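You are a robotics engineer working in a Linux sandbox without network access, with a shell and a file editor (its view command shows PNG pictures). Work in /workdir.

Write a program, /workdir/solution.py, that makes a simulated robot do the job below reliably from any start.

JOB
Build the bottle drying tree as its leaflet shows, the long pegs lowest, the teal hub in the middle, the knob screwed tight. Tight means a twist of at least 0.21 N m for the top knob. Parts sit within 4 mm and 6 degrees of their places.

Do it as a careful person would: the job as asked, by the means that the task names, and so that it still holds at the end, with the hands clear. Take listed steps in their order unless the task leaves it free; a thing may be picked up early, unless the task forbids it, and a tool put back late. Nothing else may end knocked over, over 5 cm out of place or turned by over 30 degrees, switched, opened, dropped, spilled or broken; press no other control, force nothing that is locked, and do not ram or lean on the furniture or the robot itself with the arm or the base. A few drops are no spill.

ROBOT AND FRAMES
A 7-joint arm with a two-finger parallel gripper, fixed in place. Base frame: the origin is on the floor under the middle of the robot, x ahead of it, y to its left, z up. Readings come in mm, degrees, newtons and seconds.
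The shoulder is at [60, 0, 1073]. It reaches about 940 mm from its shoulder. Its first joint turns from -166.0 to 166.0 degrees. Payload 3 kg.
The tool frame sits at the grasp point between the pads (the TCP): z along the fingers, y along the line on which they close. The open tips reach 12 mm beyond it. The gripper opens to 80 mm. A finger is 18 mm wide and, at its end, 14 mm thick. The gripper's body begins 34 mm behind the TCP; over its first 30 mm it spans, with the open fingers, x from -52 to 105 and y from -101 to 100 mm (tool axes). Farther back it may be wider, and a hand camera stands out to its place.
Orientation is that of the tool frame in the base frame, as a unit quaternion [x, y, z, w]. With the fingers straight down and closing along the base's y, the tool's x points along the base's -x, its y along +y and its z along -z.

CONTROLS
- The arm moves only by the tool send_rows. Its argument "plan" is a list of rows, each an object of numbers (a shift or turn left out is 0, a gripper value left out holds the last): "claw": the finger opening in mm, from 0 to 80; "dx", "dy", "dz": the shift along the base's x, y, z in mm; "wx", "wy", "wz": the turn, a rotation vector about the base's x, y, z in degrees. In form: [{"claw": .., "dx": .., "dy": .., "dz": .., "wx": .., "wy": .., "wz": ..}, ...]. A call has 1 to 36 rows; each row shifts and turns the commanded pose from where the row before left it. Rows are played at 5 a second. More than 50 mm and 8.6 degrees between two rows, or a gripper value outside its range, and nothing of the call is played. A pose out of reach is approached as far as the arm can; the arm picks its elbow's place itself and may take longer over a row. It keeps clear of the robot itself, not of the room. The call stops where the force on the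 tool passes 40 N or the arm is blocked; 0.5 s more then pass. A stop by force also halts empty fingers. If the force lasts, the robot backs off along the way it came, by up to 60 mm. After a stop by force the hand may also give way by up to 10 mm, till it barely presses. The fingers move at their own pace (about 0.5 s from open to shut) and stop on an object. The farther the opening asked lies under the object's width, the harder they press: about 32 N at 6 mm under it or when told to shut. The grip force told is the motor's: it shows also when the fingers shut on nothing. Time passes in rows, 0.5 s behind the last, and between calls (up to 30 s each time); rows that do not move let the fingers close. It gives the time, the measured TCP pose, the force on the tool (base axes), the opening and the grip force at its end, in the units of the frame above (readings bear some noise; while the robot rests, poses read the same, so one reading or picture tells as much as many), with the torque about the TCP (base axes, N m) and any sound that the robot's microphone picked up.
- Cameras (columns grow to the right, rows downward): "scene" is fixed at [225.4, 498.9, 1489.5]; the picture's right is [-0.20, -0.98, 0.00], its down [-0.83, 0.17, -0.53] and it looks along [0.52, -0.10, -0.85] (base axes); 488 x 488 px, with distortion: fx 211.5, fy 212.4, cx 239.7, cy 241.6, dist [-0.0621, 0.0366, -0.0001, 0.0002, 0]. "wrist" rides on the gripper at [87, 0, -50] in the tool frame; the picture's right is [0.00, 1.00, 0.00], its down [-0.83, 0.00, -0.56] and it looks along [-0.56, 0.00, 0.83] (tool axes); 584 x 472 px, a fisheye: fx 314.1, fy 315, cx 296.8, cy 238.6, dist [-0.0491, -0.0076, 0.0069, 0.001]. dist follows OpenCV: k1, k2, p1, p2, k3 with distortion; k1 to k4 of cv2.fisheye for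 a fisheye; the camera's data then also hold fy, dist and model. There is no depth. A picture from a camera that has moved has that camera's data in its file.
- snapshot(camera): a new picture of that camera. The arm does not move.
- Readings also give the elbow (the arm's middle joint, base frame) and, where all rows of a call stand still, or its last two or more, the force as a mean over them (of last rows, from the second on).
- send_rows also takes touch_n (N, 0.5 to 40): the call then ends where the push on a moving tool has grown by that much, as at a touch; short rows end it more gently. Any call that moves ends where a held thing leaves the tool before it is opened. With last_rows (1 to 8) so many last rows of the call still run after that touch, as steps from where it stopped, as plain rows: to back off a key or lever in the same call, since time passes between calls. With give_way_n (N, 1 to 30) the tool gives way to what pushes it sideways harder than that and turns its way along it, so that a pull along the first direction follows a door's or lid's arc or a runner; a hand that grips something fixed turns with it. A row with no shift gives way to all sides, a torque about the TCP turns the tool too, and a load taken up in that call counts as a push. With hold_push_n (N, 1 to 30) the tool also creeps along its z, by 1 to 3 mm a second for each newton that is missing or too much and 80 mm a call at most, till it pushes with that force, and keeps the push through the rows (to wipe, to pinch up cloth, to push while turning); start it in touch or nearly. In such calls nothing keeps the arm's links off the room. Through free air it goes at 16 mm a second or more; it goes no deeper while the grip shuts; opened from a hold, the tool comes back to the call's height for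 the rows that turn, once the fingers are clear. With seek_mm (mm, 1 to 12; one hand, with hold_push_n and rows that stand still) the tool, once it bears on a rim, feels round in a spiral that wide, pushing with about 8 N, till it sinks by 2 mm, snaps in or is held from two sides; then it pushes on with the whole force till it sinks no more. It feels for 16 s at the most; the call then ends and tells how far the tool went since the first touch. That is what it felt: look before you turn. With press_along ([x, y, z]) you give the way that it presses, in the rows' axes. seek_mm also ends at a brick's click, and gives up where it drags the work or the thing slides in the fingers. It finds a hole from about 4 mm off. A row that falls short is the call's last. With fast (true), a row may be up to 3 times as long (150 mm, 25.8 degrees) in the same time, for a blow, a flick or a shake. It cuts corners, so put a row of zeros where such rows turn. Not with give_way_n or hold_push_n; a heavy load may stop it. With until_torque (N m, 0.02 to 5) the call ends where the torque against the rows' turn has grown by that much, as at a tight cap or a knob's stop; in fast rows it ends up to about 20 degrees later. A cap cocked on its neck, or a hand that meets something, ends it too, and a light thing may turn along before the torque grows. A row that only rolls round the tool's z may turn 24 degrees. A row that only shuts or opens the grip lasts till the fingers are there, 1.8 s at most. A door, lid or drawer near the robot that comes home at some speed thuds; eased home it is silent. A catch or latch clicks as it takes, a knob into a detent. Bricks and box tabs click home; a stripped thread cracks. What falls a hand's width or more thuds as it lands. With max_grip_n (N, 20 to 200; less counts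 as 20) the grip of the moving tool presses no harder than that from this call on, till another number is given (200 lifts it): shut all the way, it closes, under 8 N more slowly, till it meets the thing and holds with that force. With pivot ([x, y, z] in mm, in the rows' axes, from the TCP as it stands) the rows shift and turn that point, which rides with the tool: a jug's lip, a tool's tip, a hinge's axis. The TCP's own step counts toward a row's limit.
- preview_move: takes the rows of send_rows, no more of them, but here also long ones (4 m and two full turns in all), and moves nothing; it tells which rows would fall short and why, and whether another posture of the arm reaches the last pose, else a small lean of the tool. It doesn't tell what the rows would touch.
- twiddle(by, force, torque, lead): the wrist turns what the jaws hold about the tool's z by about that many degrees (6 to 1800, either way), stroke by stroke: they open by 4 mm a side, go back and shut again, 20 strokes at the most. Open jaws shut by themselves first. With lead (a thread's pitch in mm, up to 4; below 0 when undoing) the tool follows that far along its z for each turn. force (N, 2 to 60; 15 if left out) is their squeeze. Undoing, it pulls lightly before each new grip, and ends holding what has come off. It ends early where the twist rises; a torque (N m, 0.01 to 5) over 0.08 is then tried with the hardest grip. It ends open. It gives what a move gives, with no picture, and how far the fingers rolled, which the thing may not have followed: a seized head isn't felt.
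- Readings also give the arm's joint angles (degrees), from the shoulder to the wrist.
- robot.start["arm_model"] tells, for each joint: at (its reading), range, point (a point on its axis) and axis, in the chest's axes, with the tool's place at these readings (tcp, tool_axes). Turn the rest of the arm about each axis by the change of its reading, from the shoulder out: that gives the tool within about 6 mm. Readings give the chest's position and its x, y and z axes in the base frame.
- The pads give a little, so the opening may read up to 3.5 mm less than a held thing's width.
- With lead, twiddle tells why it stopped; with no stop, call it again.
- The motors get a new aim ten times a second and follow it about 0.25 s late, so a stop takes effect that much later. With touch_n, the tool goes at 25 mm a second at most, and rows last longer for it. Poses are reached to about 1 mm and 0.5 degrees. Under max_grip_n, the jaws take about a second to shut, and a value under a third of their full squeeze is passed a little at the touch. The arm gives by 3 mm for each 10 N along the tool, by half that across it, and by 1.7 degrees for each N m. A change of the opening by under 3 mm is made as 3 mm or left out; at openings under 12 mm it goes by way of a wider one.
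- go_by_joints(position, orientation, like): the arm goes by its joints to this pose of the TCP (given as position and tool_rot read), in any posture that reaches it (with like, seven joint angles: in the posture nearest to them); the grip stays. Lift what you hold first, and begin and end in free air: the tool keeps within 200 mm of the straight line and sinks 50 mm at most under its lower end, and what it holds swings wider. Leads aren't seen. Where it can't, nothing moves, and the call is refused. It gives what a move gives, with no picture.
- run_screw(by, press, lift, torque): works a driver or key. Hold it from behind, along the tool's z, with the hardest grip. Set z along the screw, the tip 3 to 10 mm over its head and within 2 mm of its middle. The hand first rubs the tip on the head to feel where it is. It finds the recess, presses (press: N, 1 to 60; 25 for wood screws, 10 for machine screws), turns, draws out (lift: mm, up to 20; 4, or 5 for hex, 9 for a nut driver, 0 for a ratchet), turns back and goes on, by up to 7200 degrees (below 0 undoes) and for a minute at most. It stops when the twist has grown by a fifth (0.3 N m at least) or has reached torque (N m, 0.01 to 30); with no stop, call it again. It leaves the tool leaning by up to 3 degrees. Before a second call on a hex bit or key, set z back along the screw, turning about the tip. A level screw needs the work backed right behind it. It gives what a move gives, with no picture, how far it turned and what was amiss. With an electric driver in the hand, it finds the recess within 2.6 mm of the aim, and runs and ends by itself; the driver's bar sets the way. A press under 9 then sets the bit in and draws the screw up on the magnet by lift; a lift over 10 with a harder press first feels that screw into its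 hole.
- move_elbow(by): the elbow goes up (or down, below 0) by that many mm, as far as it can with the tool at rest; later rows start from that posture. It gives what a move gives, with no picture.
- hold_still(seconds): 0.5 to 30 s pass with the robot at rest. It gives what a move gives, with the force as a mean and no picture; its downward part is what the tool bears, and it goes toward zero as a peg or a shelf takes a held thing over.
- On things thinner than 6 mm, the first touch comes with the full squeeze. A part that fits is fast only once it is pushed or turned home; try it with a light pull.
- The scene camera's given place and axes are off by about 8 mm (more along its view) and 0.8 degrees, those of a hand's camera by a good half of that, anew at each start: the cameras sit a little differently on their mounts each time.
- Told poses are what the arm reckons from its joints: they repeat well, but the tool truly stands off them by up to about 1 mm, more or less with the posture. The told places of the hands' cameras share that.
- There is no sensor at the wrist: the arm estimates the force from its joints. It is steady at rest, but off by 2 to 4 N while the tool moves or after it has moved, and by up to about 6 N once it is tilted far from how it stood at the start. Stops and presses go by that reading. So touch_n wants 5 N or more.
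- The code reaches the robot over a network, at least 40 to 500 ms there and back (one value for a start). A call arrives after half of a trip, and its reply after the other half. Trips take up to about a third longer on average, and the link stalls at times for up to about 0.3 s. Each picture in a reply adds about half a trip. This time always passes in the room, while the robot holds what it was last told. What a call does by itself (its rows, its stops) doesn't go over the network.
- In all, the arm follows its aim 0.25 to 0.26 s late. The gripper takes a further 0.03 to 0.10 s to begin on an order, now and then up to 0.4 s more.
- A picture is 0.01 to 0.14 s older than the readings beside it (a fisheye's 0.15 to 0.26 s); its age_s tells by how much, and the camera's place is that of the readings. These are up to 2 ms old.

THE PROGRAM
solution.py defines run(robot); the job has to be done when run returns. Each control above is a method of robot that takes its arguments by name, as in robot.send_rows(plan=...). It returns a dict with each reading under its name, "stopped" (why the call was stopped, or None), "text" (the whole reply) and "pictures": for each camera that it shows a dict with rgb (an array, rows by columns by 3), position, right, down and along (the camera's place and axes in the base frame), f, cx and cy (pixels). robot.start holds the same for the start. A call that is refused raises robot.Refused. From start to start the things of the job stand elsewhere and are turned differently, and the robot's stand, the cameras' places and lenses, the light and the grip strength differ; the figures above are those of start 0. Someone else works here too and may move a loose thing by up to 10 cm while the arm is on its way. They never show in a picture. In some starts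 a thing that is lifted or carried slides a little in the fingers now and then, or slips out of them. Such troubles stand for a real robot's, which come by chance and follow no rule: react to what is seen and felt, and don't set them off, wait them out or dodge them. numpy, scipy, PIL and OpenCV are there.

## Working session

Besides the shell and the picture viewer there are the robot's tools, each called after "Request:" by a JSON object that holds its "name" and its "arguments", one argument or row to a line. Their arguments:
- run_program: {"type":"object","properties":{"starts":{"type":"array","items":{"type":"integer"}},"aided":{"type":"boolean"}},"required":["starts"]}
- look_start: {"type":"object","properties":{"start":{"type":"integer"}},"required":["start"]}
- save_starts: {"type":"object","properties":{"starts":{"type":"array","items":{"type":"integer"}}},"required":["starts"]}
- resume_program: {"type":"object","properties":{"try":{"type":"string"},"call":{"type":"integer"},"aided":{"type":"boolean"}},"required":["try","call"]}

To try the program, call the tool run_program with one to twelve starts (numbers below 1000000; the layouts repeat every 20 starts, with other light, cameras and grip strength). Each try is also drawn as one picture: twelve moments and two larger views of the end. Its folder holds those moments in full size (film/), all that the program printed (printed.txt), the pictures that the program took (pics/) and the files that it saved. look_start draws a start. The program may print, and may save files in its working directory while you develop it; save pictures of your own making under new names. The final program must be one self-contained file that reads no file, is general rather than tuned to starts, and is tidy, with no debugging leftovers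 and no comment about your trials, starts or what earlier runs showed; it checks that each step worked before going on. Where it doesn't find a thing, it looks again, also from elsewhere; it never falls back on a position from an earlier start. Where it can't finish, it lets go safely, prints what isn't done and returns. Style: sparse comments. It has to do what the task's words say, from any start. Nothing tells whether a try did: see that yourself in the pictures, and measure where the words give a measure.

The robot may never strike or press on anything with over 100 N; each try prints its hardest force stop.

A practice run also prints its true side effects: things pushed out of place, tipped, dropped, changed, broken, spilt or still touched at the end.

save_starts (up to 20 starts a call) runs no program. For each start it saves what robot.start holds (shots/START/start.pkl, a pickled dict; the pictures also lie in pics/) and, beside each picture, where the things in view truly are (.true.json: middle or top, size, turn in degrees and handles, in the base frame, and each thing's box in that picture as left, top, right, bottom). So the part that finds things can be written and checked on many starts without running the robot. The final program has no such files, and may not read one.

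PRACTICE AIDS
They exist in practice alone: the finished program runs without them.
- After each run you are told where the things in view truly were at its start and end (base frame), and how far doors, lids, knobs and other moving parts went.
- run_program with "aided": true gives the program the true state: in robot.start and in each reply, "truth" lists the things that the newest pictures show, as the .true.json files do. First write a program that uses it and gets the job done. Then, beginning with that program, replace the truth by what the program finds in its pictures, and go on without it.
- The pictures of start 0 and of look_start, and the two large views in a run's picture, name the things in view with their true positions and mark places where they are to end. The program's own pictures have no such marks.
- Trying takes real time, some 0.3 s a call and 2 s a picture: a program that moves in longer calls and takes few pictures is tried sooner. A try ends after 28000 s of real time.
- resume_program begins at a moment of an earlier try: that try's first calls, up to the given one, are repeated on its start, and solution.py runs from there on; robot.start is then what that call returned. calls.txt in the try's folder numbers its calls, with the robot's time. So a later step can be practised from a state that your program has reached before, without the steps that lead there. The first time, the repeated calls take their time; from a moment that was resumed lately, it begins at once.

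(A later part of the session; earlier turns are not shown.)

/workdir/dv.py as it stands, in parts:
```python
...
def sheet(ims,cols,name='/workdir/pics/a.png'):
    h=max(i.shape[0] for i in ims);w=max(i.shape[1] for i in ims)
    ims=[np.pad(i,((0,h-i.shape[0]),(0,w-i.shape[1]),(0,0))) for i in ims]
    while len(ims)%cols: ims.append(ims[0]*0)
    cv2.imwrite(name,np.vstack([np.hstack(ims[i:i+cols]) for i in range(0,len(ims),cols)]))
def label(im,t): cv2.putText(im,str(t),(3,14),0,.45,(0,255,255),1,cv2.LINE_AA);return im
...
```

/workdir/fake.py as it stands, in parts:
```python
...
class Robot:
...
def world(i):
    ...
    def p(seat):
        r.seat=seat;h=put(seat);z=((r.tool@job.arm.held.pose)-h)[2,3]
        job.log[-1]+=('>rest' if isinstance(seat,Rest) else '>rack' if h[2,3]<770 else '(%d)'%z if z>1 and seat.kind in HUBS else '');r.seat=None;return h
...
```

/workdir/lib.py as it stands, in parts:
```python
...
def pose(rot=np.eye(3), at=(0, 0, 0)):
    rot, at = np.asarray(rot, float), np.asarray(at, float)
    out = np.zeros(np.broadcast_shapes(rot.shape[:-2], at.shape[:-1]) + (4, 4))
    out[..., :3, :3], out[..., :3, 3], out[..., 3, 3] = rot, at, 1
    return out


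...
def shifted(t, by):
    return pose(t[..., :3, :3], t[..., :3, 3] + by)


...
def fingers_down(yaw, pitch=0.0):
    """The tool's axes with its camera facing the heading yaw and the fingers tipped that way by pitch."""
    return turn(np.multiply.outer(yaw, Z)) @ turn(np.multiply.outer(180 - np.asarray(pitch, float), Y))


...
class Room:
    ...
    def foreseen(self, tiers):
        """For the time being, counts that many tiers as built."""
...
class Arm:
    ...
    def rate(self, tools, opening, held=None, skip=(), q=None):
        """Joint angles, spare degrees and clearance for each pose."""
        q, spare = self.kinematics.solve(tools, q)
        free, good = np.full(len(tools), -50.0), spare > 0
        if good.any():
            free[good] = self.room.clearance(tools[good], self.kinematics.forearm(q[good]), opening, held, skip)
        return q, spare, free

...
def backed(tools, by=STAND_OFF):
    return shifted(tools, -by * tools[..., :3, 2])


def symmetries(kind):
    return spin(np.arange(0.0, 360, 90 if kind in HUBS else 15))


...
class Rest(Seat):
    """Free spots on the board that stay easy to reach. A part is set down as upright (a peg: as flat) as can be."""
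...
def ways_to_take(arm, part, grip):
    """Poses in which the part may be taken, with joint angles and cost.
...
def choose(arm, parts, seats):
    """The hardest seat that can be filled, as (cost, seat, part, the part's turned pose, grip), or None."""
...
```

Request:
{"name": "run_program", "arguments": {
  "starts": [120,121,122,123,124,125,126,127,128,129,130,131],
  "aided": false
}}

```text
start 120: the program ran to its end; ended at 818 s after 276 calls; force stops 0; side effects: none; picture: runs/022_start120/film.png
truly, at the start (base frame, mm): long peg middle [293.0, 675.0, 824.0], turned -45.0 degrees; long peg middle [325.0, 643.0, 824.0], turned -45.0 degrees; long peg middle [325.0, 707.0, 824.0], turned -45.0 degrees; long peg middle [357.0, 675.0, 824.0], turned -45.0 degrees; peg hub middle [453.0, 643.0, 788.0], turned -45.0 degrees; short peg middle [654.0, 244.0, 807.0], turned -45.0 degrees; short peg middle [686.0, 212.0, 807.0], turned -45.0 degrees; short peg middle [686.0, 276.0, 807.0], turned -45.0 degrees; short peg middle [718.0, 244.0, 807.0], turned -45.0 degrees; peg hub middle [413.0, 423.0, 788.0], turned -26.0 degrees; short peg middle [718.0, 308.0, 807.0], turned -45.0 degrees; short peg middle [750.0, 276.0, 807.0], turned -45.0 degrees; short peg middle [750.0, 339.0, 807.0], turned -45.0 degrees; short peg middle [781.0, 308.0, 807.0], turned -45.0 degrees; peg hub middle [350.0, 527.0, 788.0], turned -45.0 degrees; top knob middle [687.0, 412.0, 773.0], turned -54.0 degrees
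truly, at the end (base frame, mm): long peg middle [607.0, 551.0, 845.0], turned 5.0 degrees; long peg middle [517.0, 549.0, 845.0], turned 6.0 degrees; long peg middle [518.0, 460.0, 845.0], turned -141.0 degrees; long peg middle [607.0, 461.0, 845.0], turned -97.0 degrees; peg hub middle [562.0, 506.0, 914.0], turned -45.0 degrees; short peg middle [615.0, 506.0, 883.0], turned -89.0 degrees; short peg middle [562.0, 559.0, 883.0], turned -76.0 degrees; short peg middle [562.0, 453.0, 883.0], turned -81.0 degrees; short peg middle [510.0, 506.0, 883.0], turned 92.0 degrees; peg hub middle [562.0, 506.0, 862.0], turned -45.0 degrees; short peg middle [525.0, 469.0, 935.0], turned 59.0 degrees; short peg middle [600.0, 543.0, 935.0], turned -73.0 degrees; short peg middle [525.0, 543.0, 935.0], turned 4.0 degrees; short peg middle [600.0, 469.0, 935.0], turned -59.0 degrees; peg hub middle [562.0, 505.0, 810.0], turned -44.0 degrees; top knob middle [562.0, 506.0, 951.0], turned -82.0 degrees
The drying tree is built and its knob is tight.

start 121: the program ran to its end; ended at 765 s after 279 calls; force stops 0; side effects: none; picture: runs/022_start121/film.png
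truly, at the start (base frame, mm): long peg middle [152.0, 746.0, 824.0], turned -45.0 degrees; long peg middle [184.0, 714.0, 824.0], turned -45.0 degrees; long peg middle [184.0, 778.0, 824.0], turned -45.0 degrees; long peg middle [215.0, 746.0, 824.0], turned -45.0 degrees; peg hub middle [311.0, 714.0, 788.0], turned -45.0 degrees; short peg middle [513.0, 315.0, 807.0], turned -45.0 degrees; short peg middle [544.0, 283.0, 807.0], turned -45.0 degrees; short peg middle [544.0, 347.0, 807.0], turned -45.0 degrees; short peg middle [576.0, 315.0, 807.0], turned -45.0 degrees; peg hub middle [446.0, 349.0, 788.0], turned -60.0 degrees; short peg middle [576.0, 379.0, 807.0], turned -45.0 degrees; short peg middle [608.0, 347.0, 807.0], turned -45.0 degrees; short peg middle [608.0, 410.0, 807.0], turned -45.0 degrees; short peg middle [640.0, 379.0, 807.0], turned -45.0 degrees; peg hub middle [208.0, 598.0, 788.0], turned -45.0 degrees; top knob middle [544.0, 515.0, 773.0], turned 165.0 degrees
truly, at the end (base frame, mm): long peg middle [377.0, 531.0, 845.0], turned -81.0 degrees; long peg middle [466.0, 533.0, 845.0], turned -125.0 degrees; long peg middle [375.0, 620.0, 845.0], turned -40.0 degrees; peg hub middle [420.0, 577.0, 914.0], turned -43.0 degrees; short peg middle [384.0, 538.0, 935.0], turned -52.0 degrees; short peg middle [458.0, 541.0, 935.0], turned -42.0 degrees; short peg middle [457.0, 615.0, 935.0], turned 109.0 degrees; short peg middle [382.0, 613.0, 935.0], turned 96.0 degrees; peg hub middle [420.0, 577.0, 862.0], turned -46.0 degrees; short peg middle [419.0, 524.0, 883.0], turned -90.0 degrees; short peg middle [368.0, 578.0, 883.0], turned 39.0 degrees; short peg middle [422.0, 629.0, 883.0], turned 74.0 degrees; short peg middle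 [473.0, 575.0, 883.0], turned 164.0 degrees; peg hub middle [420.0, 577.0, 810.0], turned -44.0 degrees; top knob middle [420.0, 576.0, 951.0], turned 141.0 degrees; drip dish middle [420.0, 576.0, 857.0], turned -45.0 degrees
The drying tree is built and its knob is tight.

start 122: the program ran to its end; ended at 870 s after 280 calls; force stops 0; side effects: none; picture: runs/022_start122/film.png
truly, at the start (base frame, mm): long peg middle [152.0, 675.0, 824.0], turned -45.0 degrees; long peg middle [184.0, 643.0, 824.0], turned -45.0 degrees; long peg middle [184.0, 707.0, 824.0], turned -45.0 degrees; long peg middle [216.0, 675.0, 824.0], turned -45.0 degrees; peg hub middle [311.0, 643.0, 788.0], turned -45.0 degrees; short peg middle [513.0, 244.0, 807.0], turned -45.0 degrees; short peg middle [544.0, 212.0, 807.0], turned -45.0 degrees; short peg middle [544.0, 276.0, 807.0], turned -45.0 degrees; short peg middle [576.0, 244.0, 807.0], turned -45.0 degrees; peg hub middle [322.0, 359.0, 788.0], turned -140.0 degrees; short peg middle [576.0, 308.0, 807.0], turned -45.0 degrees; short peg middle [608.0, 276.0, 807.0], turned -45.0 degrees; short peg middle [608.0, 339.0, 807.0], turned -45.0 degrees; short peg middle [640.0, 308.0, 807.0], turned -45.0 degrees; peg hub middle [209.0, 527.0, 788.0], turned -45.0 degrees; top knob middle [528.0, 441.0, 773.0], turned 37.0 degrees
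truly, at the end (base frame, mm): long peg middle [466.0, 550.0, 845.0], turned -36.0 degrees; long peg middle [375.0, 461.0, 845.0], turned -95.0 degrees; long peg middle [376.0, 551.0, 845.0], turned -31.0 degrees; long peg middle [465.0, 460.0, 845.0], turned -108.0 degrees; peg hub middle [421.0, 506.0, 914.0], turned -45.0 degrees; short peg middle [383.0, 469.0, 935.0], turned -54.0 degrees; short peg middle [458.0, 469.0, 935.0], turned -34.0 degrees; short peg middle [457.0, 544.0, 935.0], turned 86.0 degrees; short peg middle [383.0, 543.0, 935.0], turned 18.0 degrees; peg hub middle [421.0, 506.0, 862.0], turned -135.0 degrees; short peg middle [474.0, 506.0, 883.0], turned 62.0 degrees; short peg middle [368.0, 506.0, 883.0], turned 53.0 degrees; short peg middle [421.0, 558.0, 883.0], turned 104.0 degrees; short peg middle [421.0, 453.0, 883.0], turned -104.0 degrees; peg hub middle [421.0, 505.0, 810.0], turned -45.0 degrees; top knob middle [420.0, 506.0, 951.0], turned 87.0 degrees
The drying tree is built and its knob is tight.

start 123: the program ran to its end; ended at 852 s after 290 calls; force stops 0; side effects: none; picture: runs/022_start123/film.png
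truly, at the start (base frame, mm): long peg middle [187.0, 569.0, 824.0], turned -45.0 degrees; long peg middle [219.0, 537.0, 824.0], turned -45.0 degrees; long peg middle [219.0, 601.0, 824.0], turned -45.0 degrees; long peg middle [251.0, 569.0, 824.0], turned -45.0 degrees; peg hub middle [346.0, 537.0, 788.0], turned -45.0 degrees; short peg middle [548.0, 138.0, 807.0], turned -45.0 degrees; short peg middle [580.0, 106.0, 807.0], turned -45.0 degrees; short peg middle [580.0, 170.0, 807.0], turned -45.0 degrees; short peg middle [612.0, 138.0, 807.0], turned -45.0 degrees; peg hub middle [306.0, 333.0, 788.0], turned -138.0 degrees; short peg middle [612.0, 202.0, 807.0], turned -45.0 degrees; short peg middle [643.0, 170.0, 807.0], turned -45.0 degrees; short peg middle [643.0, 233.0, 807.0], turned -45.0 degrees; short peg middle [675.0, 202.0, 807.0], turned -45.0 degrees; peg hub middle [244.0, 421.0, 788.0], turned -45.0 degrees; top knob middle [576.0, 293.0, 773.0], turned -45.0 degrees
truly, at the end (base frame, mm): long peg middle [500.0, 355.0, 845.0], turned -132.0 degrees; long peg middle [411.0, 445.0, 845.0], turned -31.0 degrees; long peg middle [501.0, 444.0, 845.0], turned 165.0 degrees; long peg middle [411.0, 355.0, 845.0], turned -54.0 degrees; peg hub middle [455.0, 400.0, 914.0], turned -46.0 degrees; short peg middle [492.0, 362.0, 935.0], turned -53.0 degrees; short peg middle [419.0, 437.0, 935.0], turned 35.0 degrees; short peg middle [418.0, 363.0, 935.0], turned -55.0 degrees; short peg middle [493.0, 437.0, 935.0], turned 125.0 degrees; peg hub middle [455.0, 400.0, 862.0], turned -135.0 degrees; short peg middle [456.0, 452.0, 883.0], turned 1.0 degrees; short peg middle [508.0, 400.0, 883.0], turned 62.0 degrees; short peg middle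 [403.0, 400.0, 883.0], turned 12.0 degrees; short peg middle [455.0, 347.0, 883.0], turned -88.0 degrees; peg hub middle [456.0, 399.0, 810.0], turned -135.0 degrees; top knob middle [456.0, 400.0, 951.0], turned -6.0 degrees
The drying tree is built and its knob is tight.

start 124: the program ran to its end; ended at 777 s after 276 calls; force stops 0; side effects: none; picture: runs/022_start124/film.png
truly, at the start (base frame, mm): long peg middle [222.0, 605.0, 824.0], turned -45.0 degrees; long peg middle [254.0, 573.0, 824.0], turned -45.0 degrees; long peg middle [254.0, 636.0, 824.0], turned -45.0 degrees; long peg middle [286.0, 605.0, 824.0], turned -45.0 degrees; peg hub middle [382.0, 573.0, 788.0], turned -45.0 degrees; short peg middle [583.0, 173.0, 807.0], turned -45.0 degrees; short peg middle [615.0, 142.0, 807.0], turned -45.0 degrees; short peg middle [615.0, 205.0, 807.0], turned -45.0 degrees; short peg middle [647.0, 173.0, 807.0], turned -45.0 degrees; peg hub middle [577.0, 84.0, 788.0], turned -133.0 degrees; short peg middle [647.0, 237.0, 807.0], turned -45.0 degrees; short peg middle [679.0, 205.0, 807.0], turned -45.0 degrees; short peg middle [679.0, 269.0, 807.0], turned -45.0 degrees; short peg middle [711.0, 237.0, 807.0], turned -45.0 degrees; peg hub middle [279.0, 456.0, 788.0], turned -45.0 degrees; top knob middle [648.0, 362.0, 773.0], turned 63.0 degrees
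truly, at the end (base frame, mm): long peg middle [447.0, 479.0, 845.0], turned -47.0 degrees; long peg middle [447.0, 390.0, 845.0], turned -54.0 degrees; long peg middle [537.0, 390.0, 845.0], turned -107.0 degrees; long peg middle [536.0, 480.0, 845.0], turned -149.0 degrees; peg hub middle [491.0, 435.0, 914.0], turned -44.0 degrees; short peg middle [530.0, 399.0, 935.0], turned -58.0 degrees; short peg middle [453.0, 472.0, 935.0], turned 38.0 degrees; short peg middle [455.0, 397.0, 935.0], turned -52.0 degrees; short peg middle [528.0, 474.0, 935.0], turned 87.0 degrees; peg hub middle [491.0, 435.0, 862.0], turned -42.0 degrees; short peg middle [489.0, 488.0, 883.0], turned 99.0 degrees; short peg middle [494.0, 382.0, 883.0], turned -102.0 degrees; short peg middle [439.0, 433.0, 883.0], turned 12.0 degrees; short peg middle [544.0, 437.0, 883.0], turned 95.0 degrees; peg hub middle [492.0, 435.0, 810.0], turned -45.0 degrees; top knob middle [491.0, 435.0, 951.0], turned 87.0 degrees
The drying tree is built and its knob is tight.

start 125: the program ran to its end; ended at 894 s after 313 calls; force stops 0; side effects: none; picture: runs/022_start125/film.png
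truly, at the start (base frame, mm): long peg middle [81.0, 675.0, 824.0], turned -45.0 degrees; long peg middle [113.0, 644.0, 824.0], turned -45.0 degrees; long peg middle [113.0, 707.0, 824.0], turned -45.0 degrees; long peg middle [145.0, 675.0, 824.0], turned -45.0 degrees; peg hub middle [240.0, 644.0, 788.0], turned -45.0 degrees; short peg middle [442.0, 244.0, 807.0], turned -45.0 degrees; short peg middle [474.0, 212.0, 807.0], turned -45.0 degrees; short peg middle [474.0, 276.0, 807.0], turned -45.0 degrees; short peg middle [505.0, 244.0, 807.0], turned -45.0 degrees; peg hub middle [278.0, 345.0, 788.0], turned -130.0 degrees; short peg middle [505.0, 308.0, 807.0], turned -45.0 degrees; short peg middle [537.0, 276.0, 807.0], turned -45.0 degrees; short peg middle [537.0, 340.0, 807.0], turned -45.0 degrees; short peg middle [569.0, 308.0, 807.0], turned -45.0 degrees; peg hub middle [138.0, 527.0, 788.0], turned -45.0 degrees; top knob middle [470.0, 400.0, 773.0], turned -45.0 degrees
truly, at the end (base frame, mm): long peg middle [305.0, 461.0, 845.0], turned -134.0 degrees; long peg middle [394.0, 550.0, 845.0], turned -46.0 degrees; long peg middle [395.0, 460.0, 845.0], turned -126.0 degrees; long peg middle [305.0, 550.0, 845.0], turned -40.0 degrees; peg hub middle [350.0, 506.0, 914.0], turned -45.0 degrees; short peg middle [313.0, 468.0, 935.0], turned -54.0 degrees; short peg middle [388.0, 469.0, 935.0], turned -59.0 degrees; short peg middle [387.0, 543.0, 935.0], turned 59.0 degrees; short peg middle [313.0, 543.0, 935.0], turned 17.0 degrees; peg hub middle [350.0, 506.0, 862.0], turned -135.0 degrees; short peg middle [403.0, 506.0, 883.0], turned 1.0 degrees; short peg middle [298.0, 505.0, 883.0], turned 67.0 degrees; short peg middle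 [350.0, 559.0, 883.0], turned 104.0 degrees; short peg middle [350.0, 453.0, 883.0], turned -79.0 degrees; peg hub middle [350.0, 505.0, 810.0], turned -45.0 degrees; top knob middle [350.0, 506.0, 951.0], turned -36.0 degrees
The drying tree is built and its knob is tight.

start 126: the program ran to its end; ended at 618 s after 257 calls; force stops 0; side effects: none; picture: runs/022_start126/film.png
truly, at the start (base frame, mm): long peg middle [187.0, 781.0, 824.0], turned -45.0 degrees; long peg middle [219.0, 750.0, 824.0], turned -45.0 degrees; long peg middle [219.0, 813.0, 824.0], turned -45.0 degrees; long peg middle [251.0, 781.0, 824.0], turned -45.0 degrees; peg hub middle [346.0, 750.0, 788.0], turned -45.0 degrees; short peg middle [548.0, 350.0, 807.0], turned -45.0 degrees; short peg middle [580.0, 318.0, 807.0], turned -45.0 degrees; short peg middle [580.0, 382.0, 807.0], turned -45.0 degrees; short peg middle [612.0, 350.0, 807.0], turned -45.0 degrees; peg hub middle [483.0, 291.0, 788.0], turned -133.0 degrees; short peg middle [612.0, 414.0, 807.0], turned -45.0 degrees; short peg middle [643.0, 382.0, 807.0], turned -45.0 degrees; short peg middle [643.0, 445.0, 807.0], turned -45.0 degrees; short peg middle [675.0, 414.0, 807.0], turned -45.0 degrees; peg hub middle [244.0, 633.0, 788.0], turned -45.0 degrees; top knob middle [606.0, 547.0, 773.0], turned 48.0 degrees
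truly, at the end (base frame, mm): long peg middle [411.0, 567.0, 845.0], turned -149.0 degrees; long peg middle [500.0, 657.0, 845.0], turned -88.0 degrees; long peg middle [501.0, 568.0, 845.0], turned -144.0 degrees; long peg middle [411.0, 657.0, 845.0], turned -59.0 degrees; peg hub middle [456.0, 612.0, 914.0], turned -45.0 degrees; short peg middle [493.0, 575.0, 935.0], turned 18.0 degrees; short peg middle [457.0, 664.0, 883.0], turned -77.0 degrees; short peg middle [419.0, 649.0, 935.0], turned 80.0 degrees; short peg middle [509.0, 610.0, 883.0], turned -63.0 degrees; peg hub middle [456.0, 612.0, 862.0], turned 44.0 degrees; short peg middle [419.0, 575.0, 935.0], turned -36.0 degrees; short peg middle [493.0, 649.0, 935.0], turned -95.0 degrees; short peg middle [455.0, 559.0, 883.0], turned -105.0 degrees; short peg middle [404.0, 613.0, 883.0], turned 53.0 degrees; peg hub middle [456.0, 612.0, 810.0], turned -45.0 degrees; top knob middle [588.0, 599.0, 773.0], turned 51.0 degrees
Stopped: there is no way to take a knob to its place. Not done: screwing the knob tight.

start 127: the program ran to its end; ended at 828 s after 287 calls; force stops 0; side effects: none; picture: runs/022_start127/film.png
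truly, at the start (base frame, mm): long peg middle [81.0, 605.0, 824.0], turned -45.0 degrees; long peg middle [113.0, 573.0, 824.0], turned -45.0 degrees; long peg middle [113.0, 636.0, 824.0], turned -45.0 degrees; long peg middle [145.0, 605.0, 824.0], turned -45.0 degrees; peg hub middle [261.0, 585.0, 788.0], turned 58.0 degrees; short peg middle [442.0, 173.0, 807.0], turned -45.0 degrees; short peg middle [474.0, 141.0, 807.0], turned -45.0 degrees; short peg middle [474.0, 205.0, 807.0], turned -45.0 degrees; short peg middle [506.0, 173.0, 807.0], turned -45.0 degrees; peg hub middle [287.0, 231.0, 788.0], turned 54.0 degrees; short peg middle [506.0, 237.0, 807.0], turned -45.0 degrees; short peg middle [537.0, 205.0, 807.0], turned -45.0 degrees; short peg middle [537.0, 269.0, 807.0], turned -45.0 degrees; short peg middle [569.0, 237.0, 807.0], turned -45.0 degrees; peg hub middle [138.0, 456.0, 788.0], turned -45.0 degrees; top knob middle [470.0, 329.0, 773.0], turned -45.0 degrees
truly, at the end (base frame, mm): long peg middle [394.0, 389.0, 845.0], turned -134.0 degrees; long peg middle [306.0, 480.0, 845.0], turned -39.0 degrees; long peg middle [396.0, 479.0, 845.0], turned 162.0 degrees; long peg middle [305.0, 391.0, 845.0], turned 44.0 degrees; peg hub middle [350.0, 435.0, 914.0], turned 44.0 degrees; short peg middle [386.0, 397.0, 935.0], turned -60.0 degrees; short peg middle [313.0, 472.0, 935.0], turned 35.0 degrees; short peg middle [312.0, 398.0, 935.0], turned -55.0 degrees; short peg middle [387.0, 472.0, 935.0], turned 107.0 degrees; peg hub middle [349.0, 435.0, 862.0], turned 45.0 degrees; short peg middle [350.0, 487.0, 883.0], turned 86.0 degrees; short peg middle [402.0, 434.0, 883.0], turned -41.0 degrees; short peg middle [349.0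, 382.0, 883.0], turned -105.0 degrees; short peg middle [297.0, 435.0, 883.0], turned 62.0 degrees; peg hub middle [350.0, 435.0, 810.0], turned -46.0 degrees; top knob middle [350.0, 435.0, 951.0], turned 35.0 degrees
The drying tree is built and its knob is tight.

start 128: the program ran to its end; ended at 796 s after 285 calls; force stops 0; side effects: none; picture: runs/022_start128/film.png
truly, at the start (base frame, mm): long peg middle [258.0, 640.0, 824.0], turned -45.0 degrees; long peg middle [290.0, 608.0, 824.0], turned -45.0 degrees; long peg middle [290.0, 672.0, 824.0], turned -45.0 degrees; long peg middle [322.0, 640.0, 824.0], turned -45.0 degrees; peg hub middle [444.0, 624.0, 788.0], turned -59.0 degrees; short peg middle [619.0, 209.0, 807.0], turned -45.0 degrees; short peg middle [651.0, 177.0, 807.0], turned -45.0 degrees; short peg middle [651.0, 240.0, 807.0], turned -45.0 degrees; short peg middle [682.0, 209.0, 807.0], turned -45.0 degrees; peg hub middle [618.0, 341.0, 788.0], turned -86.0 degrees; short peg middle [682.0, 272.0, 807.0], turned -45.0 degrees; short peg middle [714.0, 240.0, 807.0], turned -45.0 degrees; short peg middle [714.0, 304.0, 807.0], turned -45.0 degrees; short peg middle [746.0, 272.0, 807.0], turned -45.0 degrees; peg hub middle [315.0, 491.0, 788.0], turned -45.0 degrees; top knob middle [676.0, 397.0, 773.0], turned 126.0 degrees
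truly, at the end (base frame, mm): long peg middle [483.0, 516.0, 845.0], turned -60.0 degrees; long peg middle [482.0, 426.0, 845.0], turned -73.0 degrees; long peg middle [572.0, 425.0, 845.0], turned -109.0 degrees; peg hub middle [527.0, 470.0, 914.0], turned -133.0 degrees; short peg middle [565.0, 435.0, 935.0], turned -47.0 degrees; short peg middle [527.0, 523.0, 883.0], turned -76.0 degrees; short peg middle [491.0, 432.0, 935.0], turned -52.0 degrees; short peg middle [488.0, 506.0, 935.0], turned 19.0 degrees; peg hub middle [527.0, 471.0, 862.0], turned -45.0 degrees; short peg middle [527.0, 418.0, 883.0], turned -90.0 degrees; short peg middle [563.0, 509.0, 935.0], turned 109.0 degrees; short peg middle [580.0, 471.0, 883.0], turned 62.0 degrees; short peg middle [474.0, 471.0, 883.0], turned 40.0 degrees; peg hub middle [527.0, 470.0, 810.0], turned -45.0 degrees; top knob middle [527.0, 470.0, 951.0], turned -150.0 degrees; drip dish middle [527.0, 470.0, 857.0], turned -45.0 degrees
The drying tree is built and its knob is tight.

start 129: the program ran to its end; ended at 801 s after 285 calls; force stops 0; side effects: none; picture: runs/022_start129/film.png
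truly, at the start (base frame, mm): long peg middle [152.0, 605.0, 824.0], turned -45.0 degrees; long peg middle [184.0, 573.0, 824.0], turned -45.0 degrees; long peg middle [184.0, 636.0, 824.0], turned -45.0 degrees; long peg middle [215.0, 605.0, 824.0], turned -45.0 degrees; peg hub middle [311.0, 573.0, 788.0], turned -45.0 degrees; short peg middle [513.0, 173.0, 807.0], turned -45.0 degrees; short peg middle [544.0, 142.0, 807.0], turned -45.0 degrees; short peg middle [544.0, 205.0, 807.0], turned -45.0 degrees; short peg middle [576.0, 173.0, 807.0], turned -45.0 degrees; peg hub middle [459.0, 236.0, 788.0], turned -115.0 degrees; short peg middle [576.0, 237.0, 807.0], turned -45.0 degrees; short peg middle [608.0, 205.0, 807.0], turned -45.0 degrees; short peg middle [608.0, 269.0, 807.0], turned -45.0 degrees; short peg middle [640.0, 237.0, 807.0], turned -45.0 degrees; peg hub middle [208.0, 456.0, 788.0], turned -45.0 degrees; top knob middle [541.0, 329.0, 773.0], turned -45.0 degrees
truly, at the end (base frame, mm): long peg middle [376.0, 390.0, 845.0], turned -125.0 degrees; long peg middle [376.0, 480.0, 845.0], turned -31.0 degrees; long peg middle [466.0, 480.0, 845.0], turned -17.0 degrees; long peg middle [466.0, 390.0, 845.0], turned -126.0 degrees; peg hub middle [421.0, 435.0, 914.0], turned -44.0 degrees; short peg middle [458.0, 399.0, 935.0], turned -46.0 degrees; short peg middle [382.0, 472.0, 935.0], turned 37.0 degrees; short peg middle [384.0, 398.0, 935.0], turned -47.0 degrees; short peg middle [457.0, 474.0, 935.0], turned 127.0 degrees; peg hub middle [420.0, 435.0, 862.0], turned -135.0 degrees; short peg middle [368.0, 435.0, 883.0], turned 1.0 degrees; short peg middle [473.0, 436.0, 883.0], turned 63.0 degrees; short peg middle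 [420.0, 382.0, 883.0], turned -104.0 degrees; short peg middle [420.0, 488.0, 883.0], turned 131.0 degrees; peg hub middle [421.0, 435.0, 810.0], turned -45.0 degrees; top knob middle [421.0, 435.0, 951.0], turned 38.0 degrees
The drying tree is built and its knob is tight.

start 130: the program ran to its end; ended at 875 s after 292 calls; force stops 0; side effects: none; picture: runs/022_start130/film.png
truly, at the start (base frame, mm): long peg middle [293.0, 605.0, 824.0], turned -45.0 degrees; long peg middle [325.0, 573.0, 824.0], turned -45.0 degrees; long peg middle [325.0, 636.0, 824.0], turned -45.0 degrees; long peg middle [357.0, 605.0, 824.0], turned -45.0 degrees; peg hub middle [453.0, 573.0, 788.0], turned -45.0 degrees; short peg middle [654.0, 173.0, 807.0], turned -45.0 degrees; short peg middle [686.0, 141.0, 807.0], turned -45.0 degrees; short peg middle [686.0, 205.0, 807.0], turned -45.0 degrees; short peg middle [718.0, 173.0, 807.0], turned -45.0 degrees; peg hub middle [463.0, 271.0, 788.0], turned -12.0 degrees; short peg middle [718.0, 237.0, 807.0], turned -45.0 degrees; short peg middle [750.0, 205.0, 807.0], turned -45.0 degrees; short peg middle [750.0, 269.0, 807.0], turned -45.0 degrees; short peg middle [781.0, 237.0, 807.0], turned -45.0 degrees; peg hub middle [350.0, 456.0, 788.0], turned -45.0 degrees; top knob middle [713.0, 345.0, 773.0], turned 10.0 degrees
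truly, at the end (base frame, mm): long peg middle [609.0, 478.0, 845.0], turned -38.0 degrees; long peg middle [519.0, 482.0, 845.0], turned -33.0 degrees; long peg middle [516.0, 392.0, 845.0], turned -151.0 degrees; long peg middle [606.0, 389.0, 845.0], turned -128.0 degrees; peg hub middle [562.0, 436.0, 914.0], turned -45.0 degrees; short peg middle [510.0, 432.0, 883.0], turned 62.0 degrees; short peg middle [615.0, 438.0, 883.0], turned -82.0 degrees; short peg middle [599.0, 473.0, 935.0], turned -73.0 degrees; short peg middle [565.0, 382.0, 883.0], turned -5.0 degrees; peg hub middle [562.0, 435.0, 862.0], turned -42.0 degrees; short peg middle [525.0, 398.0, 935.0], turned -121.0 degrees; short peg middle [599.0, 399.0, 935.0], turned -48.0 degrees; short peg middle [560.0, 488.0, 883.0], turned 79.0 degrees; short peg middle [525.0, 473.0, 935.0], turned 17.0 degrees; peg hub middle [562.0, 435.0, 810.0], turned -47.0 degrees; top knob middle [562.0, 435.0, 951.0], turned -89.0 degrees
The drying tree is built and its knob is tight.

start 131: the program ran to its end; ended at 810 s after 277 calls; force stops 0; side effects: none; picture: runs/022_start131/film.png
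truly, at the start (base frame, mm): long peg middle [329.0, 640.0, 824.0], turned -45.0 degrees; long peg middle [360.0, 608.0, 824.0], turned -45.0 degrees; long peg middle [360.0, 672.0, 824.0], turned -45.0 degrees; long peg middle [392.0, 640.0, 824.0], turned -45.0 degrees; peg hub middle [488.0, 608.0, 788.0], turned -45.0 degrees; short peg middle [689.0, 209.0, 807.0], turned -45.0 degrees; short peg middle [721.0, 177.0, 807.0], turned -45.0 degrees; short peg middle [721.0, 241.0, 807.0], turned -45.0 degrees; short peg middle [753.0, 209.0, 807.0], turned -45.0 degrees; peg hub middle [684.0, 302.0, 788.0], turned -51.0 degrees; short peg middle [753.0, 273.0, 807.0], turned -45.0 degrees; short peg middle [785.0, 241.0, 807.0], turned -45.0 degrees; short peg middle [785.0, 304.0, 807.0], turned -45.0 degrees; short peg middle [817.0, 273.0, 807.0], turned -45.0 degrees; peg hub middle [353.0, 446.0, 788.0], turned 99.0 degrees; top knob middle [741.0, 401.0, 773.0], turned 27.0 degrees
truly, at the end (base frame, mm): long peg middle [554.0, 515.0, 845.0], turned -50.0 degrees; long peg middle [553.0, 426.0, 845.0], turned -121.0 degrees; long peg middle [642.0, 426.0, 845.0], turned -134.0 degrees; peg hub middle [597.0, 471.0, 914.0], turned -45.0 degrees; short peg middle [650.0, 471.0, 883.0], turned -94.0 degrees; short peg middle [597.0, 524.0, 883.0], turned -76.0 degrees; short peg middle [597.0, 418.0, 883.0], turned -104.0 degrees; short peg middle [545.0, 471.0, 883.0], turned 93.0 degrees; peg hub middle [597.0, 471.0, 862.0], turned -45.0 degrees; short peg middle [560.0, 434.0, 935.0], turned 59.0 degrees; short peg middle [635.0, 508.0, 935.0], turned -94.0 degrees; short peg middle [560.0, 508.0, 935.0], turned 2.0 degrees; short peg middle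 [635.0, 434.0, 935.0], turned -59.0 degrees; peg hub middle [598.0, 470.0, 810.0], turned 45.0 degrees; top knob middle [597.0, 470.0, 951.0], turned 122.0 degrees; drip dish middle [597.0, 470.0, 857.0], turned -45.0 degrees
The drying tree is built and its knob is tight.
```

View /workdir/runs/022_start126/film.png

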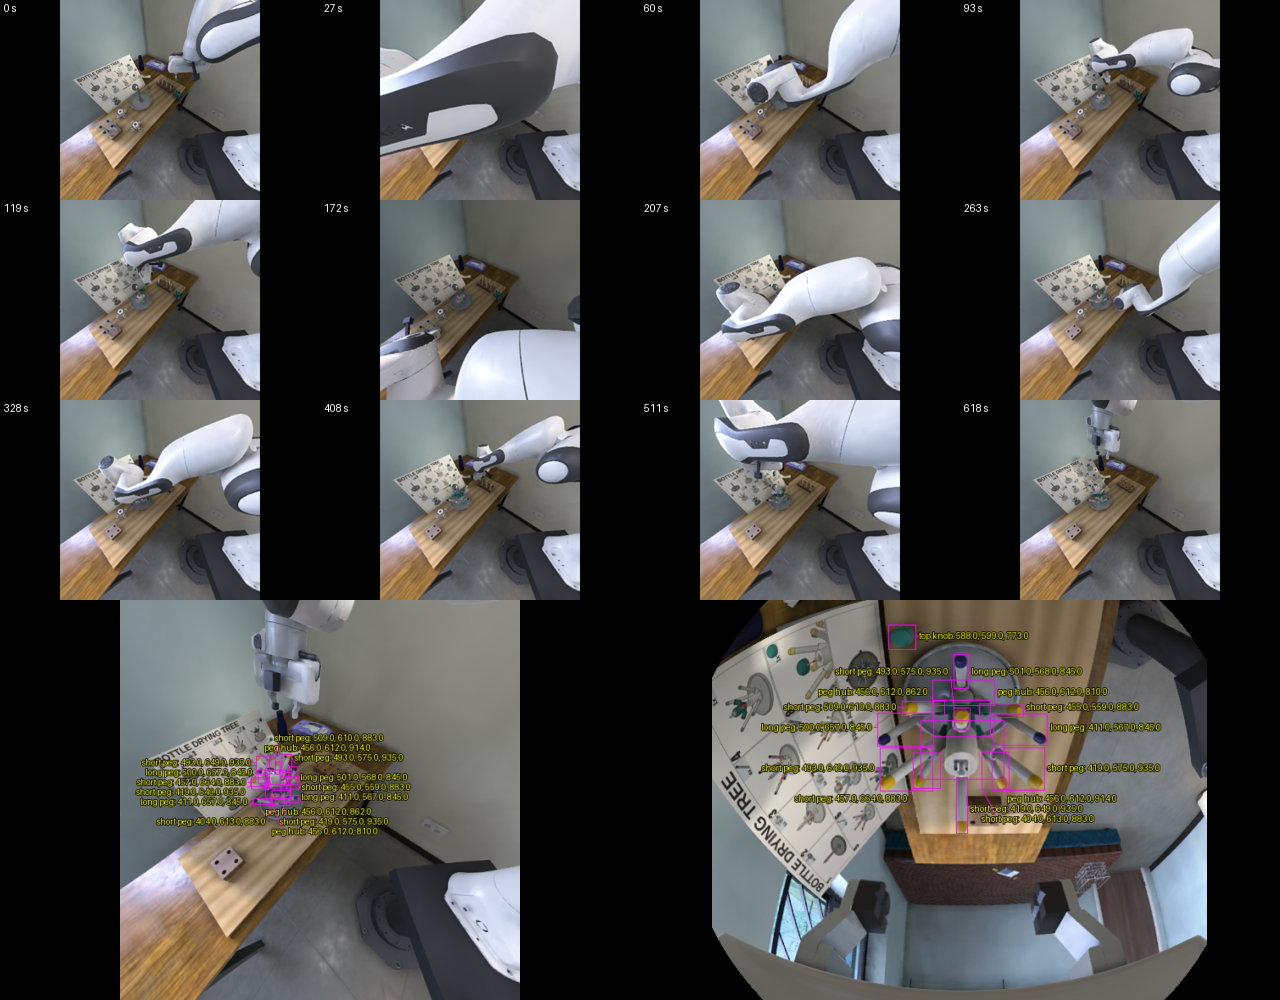

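```bash
cd /workdir; ls runs/022_start126; cat runs/022_start126/printed.txt; cut -c1-200 runs/022_start126/calls.txt | sed -n '1,75p'
```

```text
calls.txt
film
film.png
pics
printed.txt
solution.py
Stopped: there is no way to take a knob to its place. Not done: screwing the knob tight.
1 2.6 s send_rows
2 2.7 s snapshot
3 5.8 s send_rows
4 5.9 s snapshot
5 9.2 s send_rows
6 9.2 s snapshot
7 12.5 s send_rows
8 12.6 s snapshot
9 15.8 s send_rows
10 15.9 s snapshot
11 19.1 s send_rows
12 19.2 s snapshot
13 26.8 s send_rows
14 26.9 s snapshot
15 29.3 s send_rows
16 29.4 s snapshot
17 32.1 s send_rows
18 32.1 s snapshot
19 34.6 s send_rows
20 34.6 s snapshot
21 45.7 s send_rows
22 45.7 s snapshot
23 49.2 s send_rows
24 50.7 s send_rows
25 52.6 s send_rows
26 52.7 s snapshot
27 57.2 s send_rows
28 57.3 s snapshot
29 59.7 s send_rows
30 67.5 s send_rows
31 73.8 s send_rows
32 74.8 s send_rows
33 76.3 s send_rows
34 76.4 s snapshot
35 85.1 s send_rows
36 85.2 s snapshot
37 88.9 s send_rows
38 88.9 s snapshot
39 93.5 s send_rows
40 93.5 s snapshot
41 99.8 s send_rows
42 99.8 s snapshot
43 102.3 s send_rows
44 102.3 s snapshot
45 105.0 s send_rows
46 105.1 s snapshot
47 107.6 s send_rows
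48 107.6 s snapshot
49 113.4 s send_rows
50 113.4 s snapshot
51 115.7 s send_rows
52 115.8 s snapshot
53 119.5 s send_rows
54 119.5 s snapshot
55 122.0 s send_rows
56 122.2 s snapshot
57 125.1 s send_rows
58 125.2 s snapshot
59 138.3 s send_rows
60 138.4 s snapshot
61 141.8 s send_rows
62 142.7 s send_rows
63 144.7 s send_rows
64 144.8 s snapshot
65 146.4 s move_elbow
66 151.1 s send_rows
67 151.2 s snapshot
68 153.3 s send_rows
69 157.9 s send_rows
70 159.3 s send_rows
71 161.0 s send_rows
72 161.1 s snapshot
73 172.5 s send_rows
74 172.6 s snapshot
75 176.0 s send_rows
```

```bash
cd /workdir && sed -n 28,80p fake.py; cat dv.py; ls runs/022_start126/pics | head -60 | tr '\n' ' '
```

```text
    for t in r.T.values():
        k={'long peg':'long','short peg':'short','top knob':'knob'}.get(t['name']) or ('teal' if t['size'][0]<80 else 'white')
        if t['name']!='drip dish': L.record(Part(k,shifted(spin(t['yaw']),np.r_[t['centre'][:2],762]),25*(k in PEGS)))
    room.dish=Part('dish',shifted(spin(45.),np.mean([p.at for p in room.loose if p.kind=='long'],0)+[237,-169,0]));room.back=unit([1,1,0]);room.origin=room.dish.at
    L.find_base=lambda:None;L.search=lambda *a:None;L.sight=lambda p,v=():p;L.drift=lambda v:0*Z;L.follow_tree=lambda v:None;job.arm.view=lambda:None
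    job.log=[];take,put=job.take,job.put
    def t(part,place,grip): r.kind=part.kind;r.seat=None;job.log.append('%s%.0f'%('' if part.kind in PEGS else '|'+part.kind[0],np.degrees(np.arctan2(-(grip[:3,:3].T@Z)[0],-(grip[:3,:3].T@Z)[2]))));take(part,place,grip)
    def p(seat):
        r.seat=seat;h=put(seat);z=((r.tool@job.arm.held.pose)-h)[2,3]
        job.log[-1]+=('>rest' if isinstance(seat,Rest) else '>rack' if h[2,3]<770 else '(%d)'%z if z>1 and seat.kind in HUBS else '');r.seat=None;return h
    job.take,job.put=t,p;eh=job.empty_hand
    def e(): job.log.append('TROUBLE:'+str(sys.exc_info()[1]));eh()
    job.empty_hand=e
    return job
lib.find_in_hand=lambda h,v,b,s:h;lib.refit=lambda p,v,o:p
if __name__=='__main__':
    ch=lib.choose
    for i in map(int,sys.argv[1:]):
        job=world(i);t0=time.time()
        def c(arm,parts,seats):
            p=ch(arm,parts,seats)
            if arm.room.planned: job.log.append('[%s d%.0f %s]'%(seats[0].kind[0],norm(parts[0].at-arm.room.dish.at),p and '%d/%d'%(p[0],ways_to_take(arm,p[2],p[4])[2].min())))
            elif p and p[0]>55: job.log.append('c%d'%p[0])
            return p
        lib.choose=c
        try: job.build()
        except Trouble as e: job.log.append('FAIL '+str(e))
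        print(i,'r%.0f'%norm((job.room.dish.at-job.arm.kinematics.shoulder)[:2]),' '.join(job.log),'rows',job.robot.rows,'t%.0f'%(time.time()-t0),flush=True)
from lib import *
import json,pickle,glob,time,sys
np.set_printoptions(suppress=True,precision=2,linewidth=170)
def loadv(p,mount,gap=80):
    c=json.load(open(p+'.json'));c['rgb']=cv2.imread(p+'.png')[:,:,::-1].copy()
    R=Rotation.from_matrix(np.column_stack([c[k] for k in ('right','down','along')])).as_matrix()@MOUNT[:3,:3].T
    return View(c,np.array(c['position'])-R@MOUNT[:3,3],gap,mount)
def rgb(v): return np.clip(v.image,0,255)[:,:,::-1]
def draw(v,P,sc=4,half=60,ctr=None,gamma=.7):
    a=v.project(P) if len(P) else np.zeros((0,2));c=np.round((a.min(0)+a.max(0))/2 if ctr is None else ctr).astype(int)
    hx,hy=(half,half) if np.isscalar(half) else half
    im=cv2.getRectSubPix(rgb(v).astype('uint8').copy(),(2*hx+1,2*hy+1),(float(c[0]),float(c[1])))
    im=cv2.resize((255*(im/255.)**gamma).astype('uint8'),None,fx=sc,fy=sc,interpolation=cv2.INTER_CUBIC)
    for q in (a-c+[hx,hy]+.5)*sc-.5: cv2.circle(im,(int(q[0]*16),int(q[1]*16)),16,(0,0,255),-1,cv2.LINE_AA,4)
    return im
def sheet(ims,cols,name='/workdir/pics/a.png'):
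    h=max(i.shape[0] for i in ims);w=max(i.shape[1] for i in ims)
    ims=[np.pad(i,((0,h-i.shape[0]),(0,w-i.shape[1]),(0,0))) for i in ims]
    while len(ims)%cols: ims.append(ims[0]*0)
    cv2.imwrite(name,np.vstack([np.hstack(ims[i:i+cols]) for i in range(0,len(ims),cols)]))
def label(im,t): cv2.putText(im,str(t),(3,14),0,.45,(0,255,255),1,cv2.LINE_AA);return im
def surveys():
    for f in sorted(glob.glob('/workdir/runs/01[23]_*/log.pkl')):
        D,L=pickle.load(open(f,'rb'));M=MOUNT.copy();T={}
        for l in L:
            for t in l[3]: T[(t['name'],tuple(np.round(np.array(t['centre'])/8)))]=t
        yield f.split('/')[-2],D,[View(l[2],l[0],l[1],M) for l in L if 'fy' in l[2] and l[2]['rgb'].shape[1]==584],list(T.values())
def stream(run):
    f=open(glob.glob(f'/workdir/runs/{run}*/views.pkl')[0],'rb');L=[]
    while True:
        try: L.append(pickle.load(f))
        except EOFError: return L
def V(d): return View(d['pic'],d['tcp'],d['gap'],d['mount'])
def parts(d): return [Part(*p) for p in d['parts']]
000_scene.json 000_scene.png 000_wrist.json 000_wrist.png 002_wrist.json 002_wrist.png 005_wrist.json 005_wrist.png 007_wrist.json 007_wrist.png 010_wrist.json 010_wrist.png 012_wrist.json 012_wrist.png 015_wrist.json 015_wrist.png 018_wrist.json 018_wrist.png 020_wrist.json 020_wrist.png 023_wrist.json 023_wrist.png 025_wrist.json 025_wrist.png 028_wrist.json 028_wrist.png 033_wrist.json 033_wrist.png 035_wrist.json 035_wrist.png 044_wrist.json 044_wrist.png 047_wrist.json 047_wrist.png 049_wrist.json 049_wrist.png 052_wrist.json 052_wrist.png 055_wrist.json 055_wrist.png 057_wrist.json 057_wrist.png 060_wrist.json 060_wrist.png 062_wrist.json 062_wrist.png 065_wrist.json 065_wrist.png 067_wrist.json 067_wrist.png 070_wrist.json 070_wrist.png 072_wrist.json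 072_wrist.png 074_wrist.json 074_wrist.png 077_wrist.json 077_wrist.png 081_wrist.json 081_wrist.png 
```

```bash
cd /workdir && cat > t41.py <<'EOF'
from fake import *
job=world(6);room,arm=job.room,job.arm
print(room.dish.at)
knob=[p for p in room.loose if p.kind=='knob'][0]
room.dish.pose[:2,3]=[456,612];room.origin=room.dish.at
knob.pose[:2,3]=[588,599]
print('right/back',(knob.at-room.origin)@np.cross(room.back,Z),(knob.at-room.origin)@room.back)
for tiers in (0,1,3):
  with room.foreseen(tiers):
    for pitch,depth in ((0,7.5),(15,6),(25,4),(-20,6),(-35,6),(-50,6),(-60,6)):
        grip=pose(fingers_down(0,pitch),(22-depth)*Z)
        places=knob.pose@symmetries('knob');tools=places@grip
        out=[]
        for t in (tools,backed(tools),shifted(tools,45*Z)):
            q,spare,free=arm.rate(t,52,skip=[knob]);out.append((spare,free))
        sp=np.min([o[0] for o in out],0);fr=np.min([o[1] for o in out],0)
        print(tiers,pitch,'best spare %.0f'%sp.max(),'free',fr[sp>0].round(0), 'cost',ways_to_take(arm,knob,grip)[2].min())
print(choose(arm,[knob],[Rest('knob',arm)]))
EOF
python3 t41.py
```

```text
[456.   612.25 762.  ]
right/back 102.53048327197688 84.14570696113965
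0 0 best spare -4 free [] cost inf
0 15 best spare 22 free [ -7. -10. -11. -16. -27. -32. -33. -23. -14.  -8.  -6.] cost inf
0 25 best spare 20 free [ -4.  -3.  -6. -11. -23. -31. -27. -18. -10.  -3.  -9.] cost inf
0 -20 best spare 23 free [-29. -21.  -8.  -4.  -7.  -6. -25. -31.] cost inf
0 -35 best spare 23 free [-29. -44. -40. -10.  -7. -21. -34.] cost inf
0 -50 best spare 24 free [-43. -50. -45. -11.  -3. -23. -39.] cost inf
0 -60 best spare 23 free [-41. -38. -14. -24. -39. -42.] cost inf
1 0 best spare -4 free [] cost inf
1 15 best spare 22 free [ -7. -10. -11. -16. -27. -32. -33. -23. -18.  -9.  -6.] cost inf
1 25 best spare 20 free [-27. -19.  -9. -11. -23. -31. -27. -28. -32. -27. -26.] cost inf
1 -20 best spare 23 free [-29. -21. -22. -23. -19. -16. -25. -31.] cost inf
1 -35 best spare 23 free [-29. -54. -40. -30.  -7. -21. -34.] cost inf
1 -50 best spare 24 free [-43. -56. -45. -39.  -6. -23. -39.] cost inf
1 -60 best spare 23 free [-62. -39. -46. -24. -39. -42.] cost inf
3 0 best spare -4 free [] cost inf
3 15 best spare 22 free [-44. -35. -31. -38. -43. -41. -53. -61. -59. -52. -48.] cost inf
3 25 best spare 20 free [-39. -43. -22. -37. -41. -33. -61. -65. -50. -47. -53.] cost inf
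3 -20 best spare 23 free [-60. -66. -55. -48. -44. -41. -42. -41.] cost inf
3 -35 best spare 23 free [-69. -57. -53. -47. -42. -31. -34.] cost inf
3 -50 best spare 24 free [-59. -67. -60. -56.  -8. -23. -39.] cost inf
3 -60 best spare 23 free [-62. -60. -46. -24. -39. -42.] cost inf
None
```

```bash
cd /workdir && python3 - <<'EOF'
from dv import *
fs=sorted(glob.glob('runs/022_start126/pics/*_wrist.png'))
ims=[label(cv2.resize(cv2.imread(f),None,fx=.5,fy=.5,interpolation=cv2.INTER_AREA),f.split('/')[-1][:3]) for f in fs[7:37]]
sheet(ims,6)
EOF
```

```text
(no output)
```

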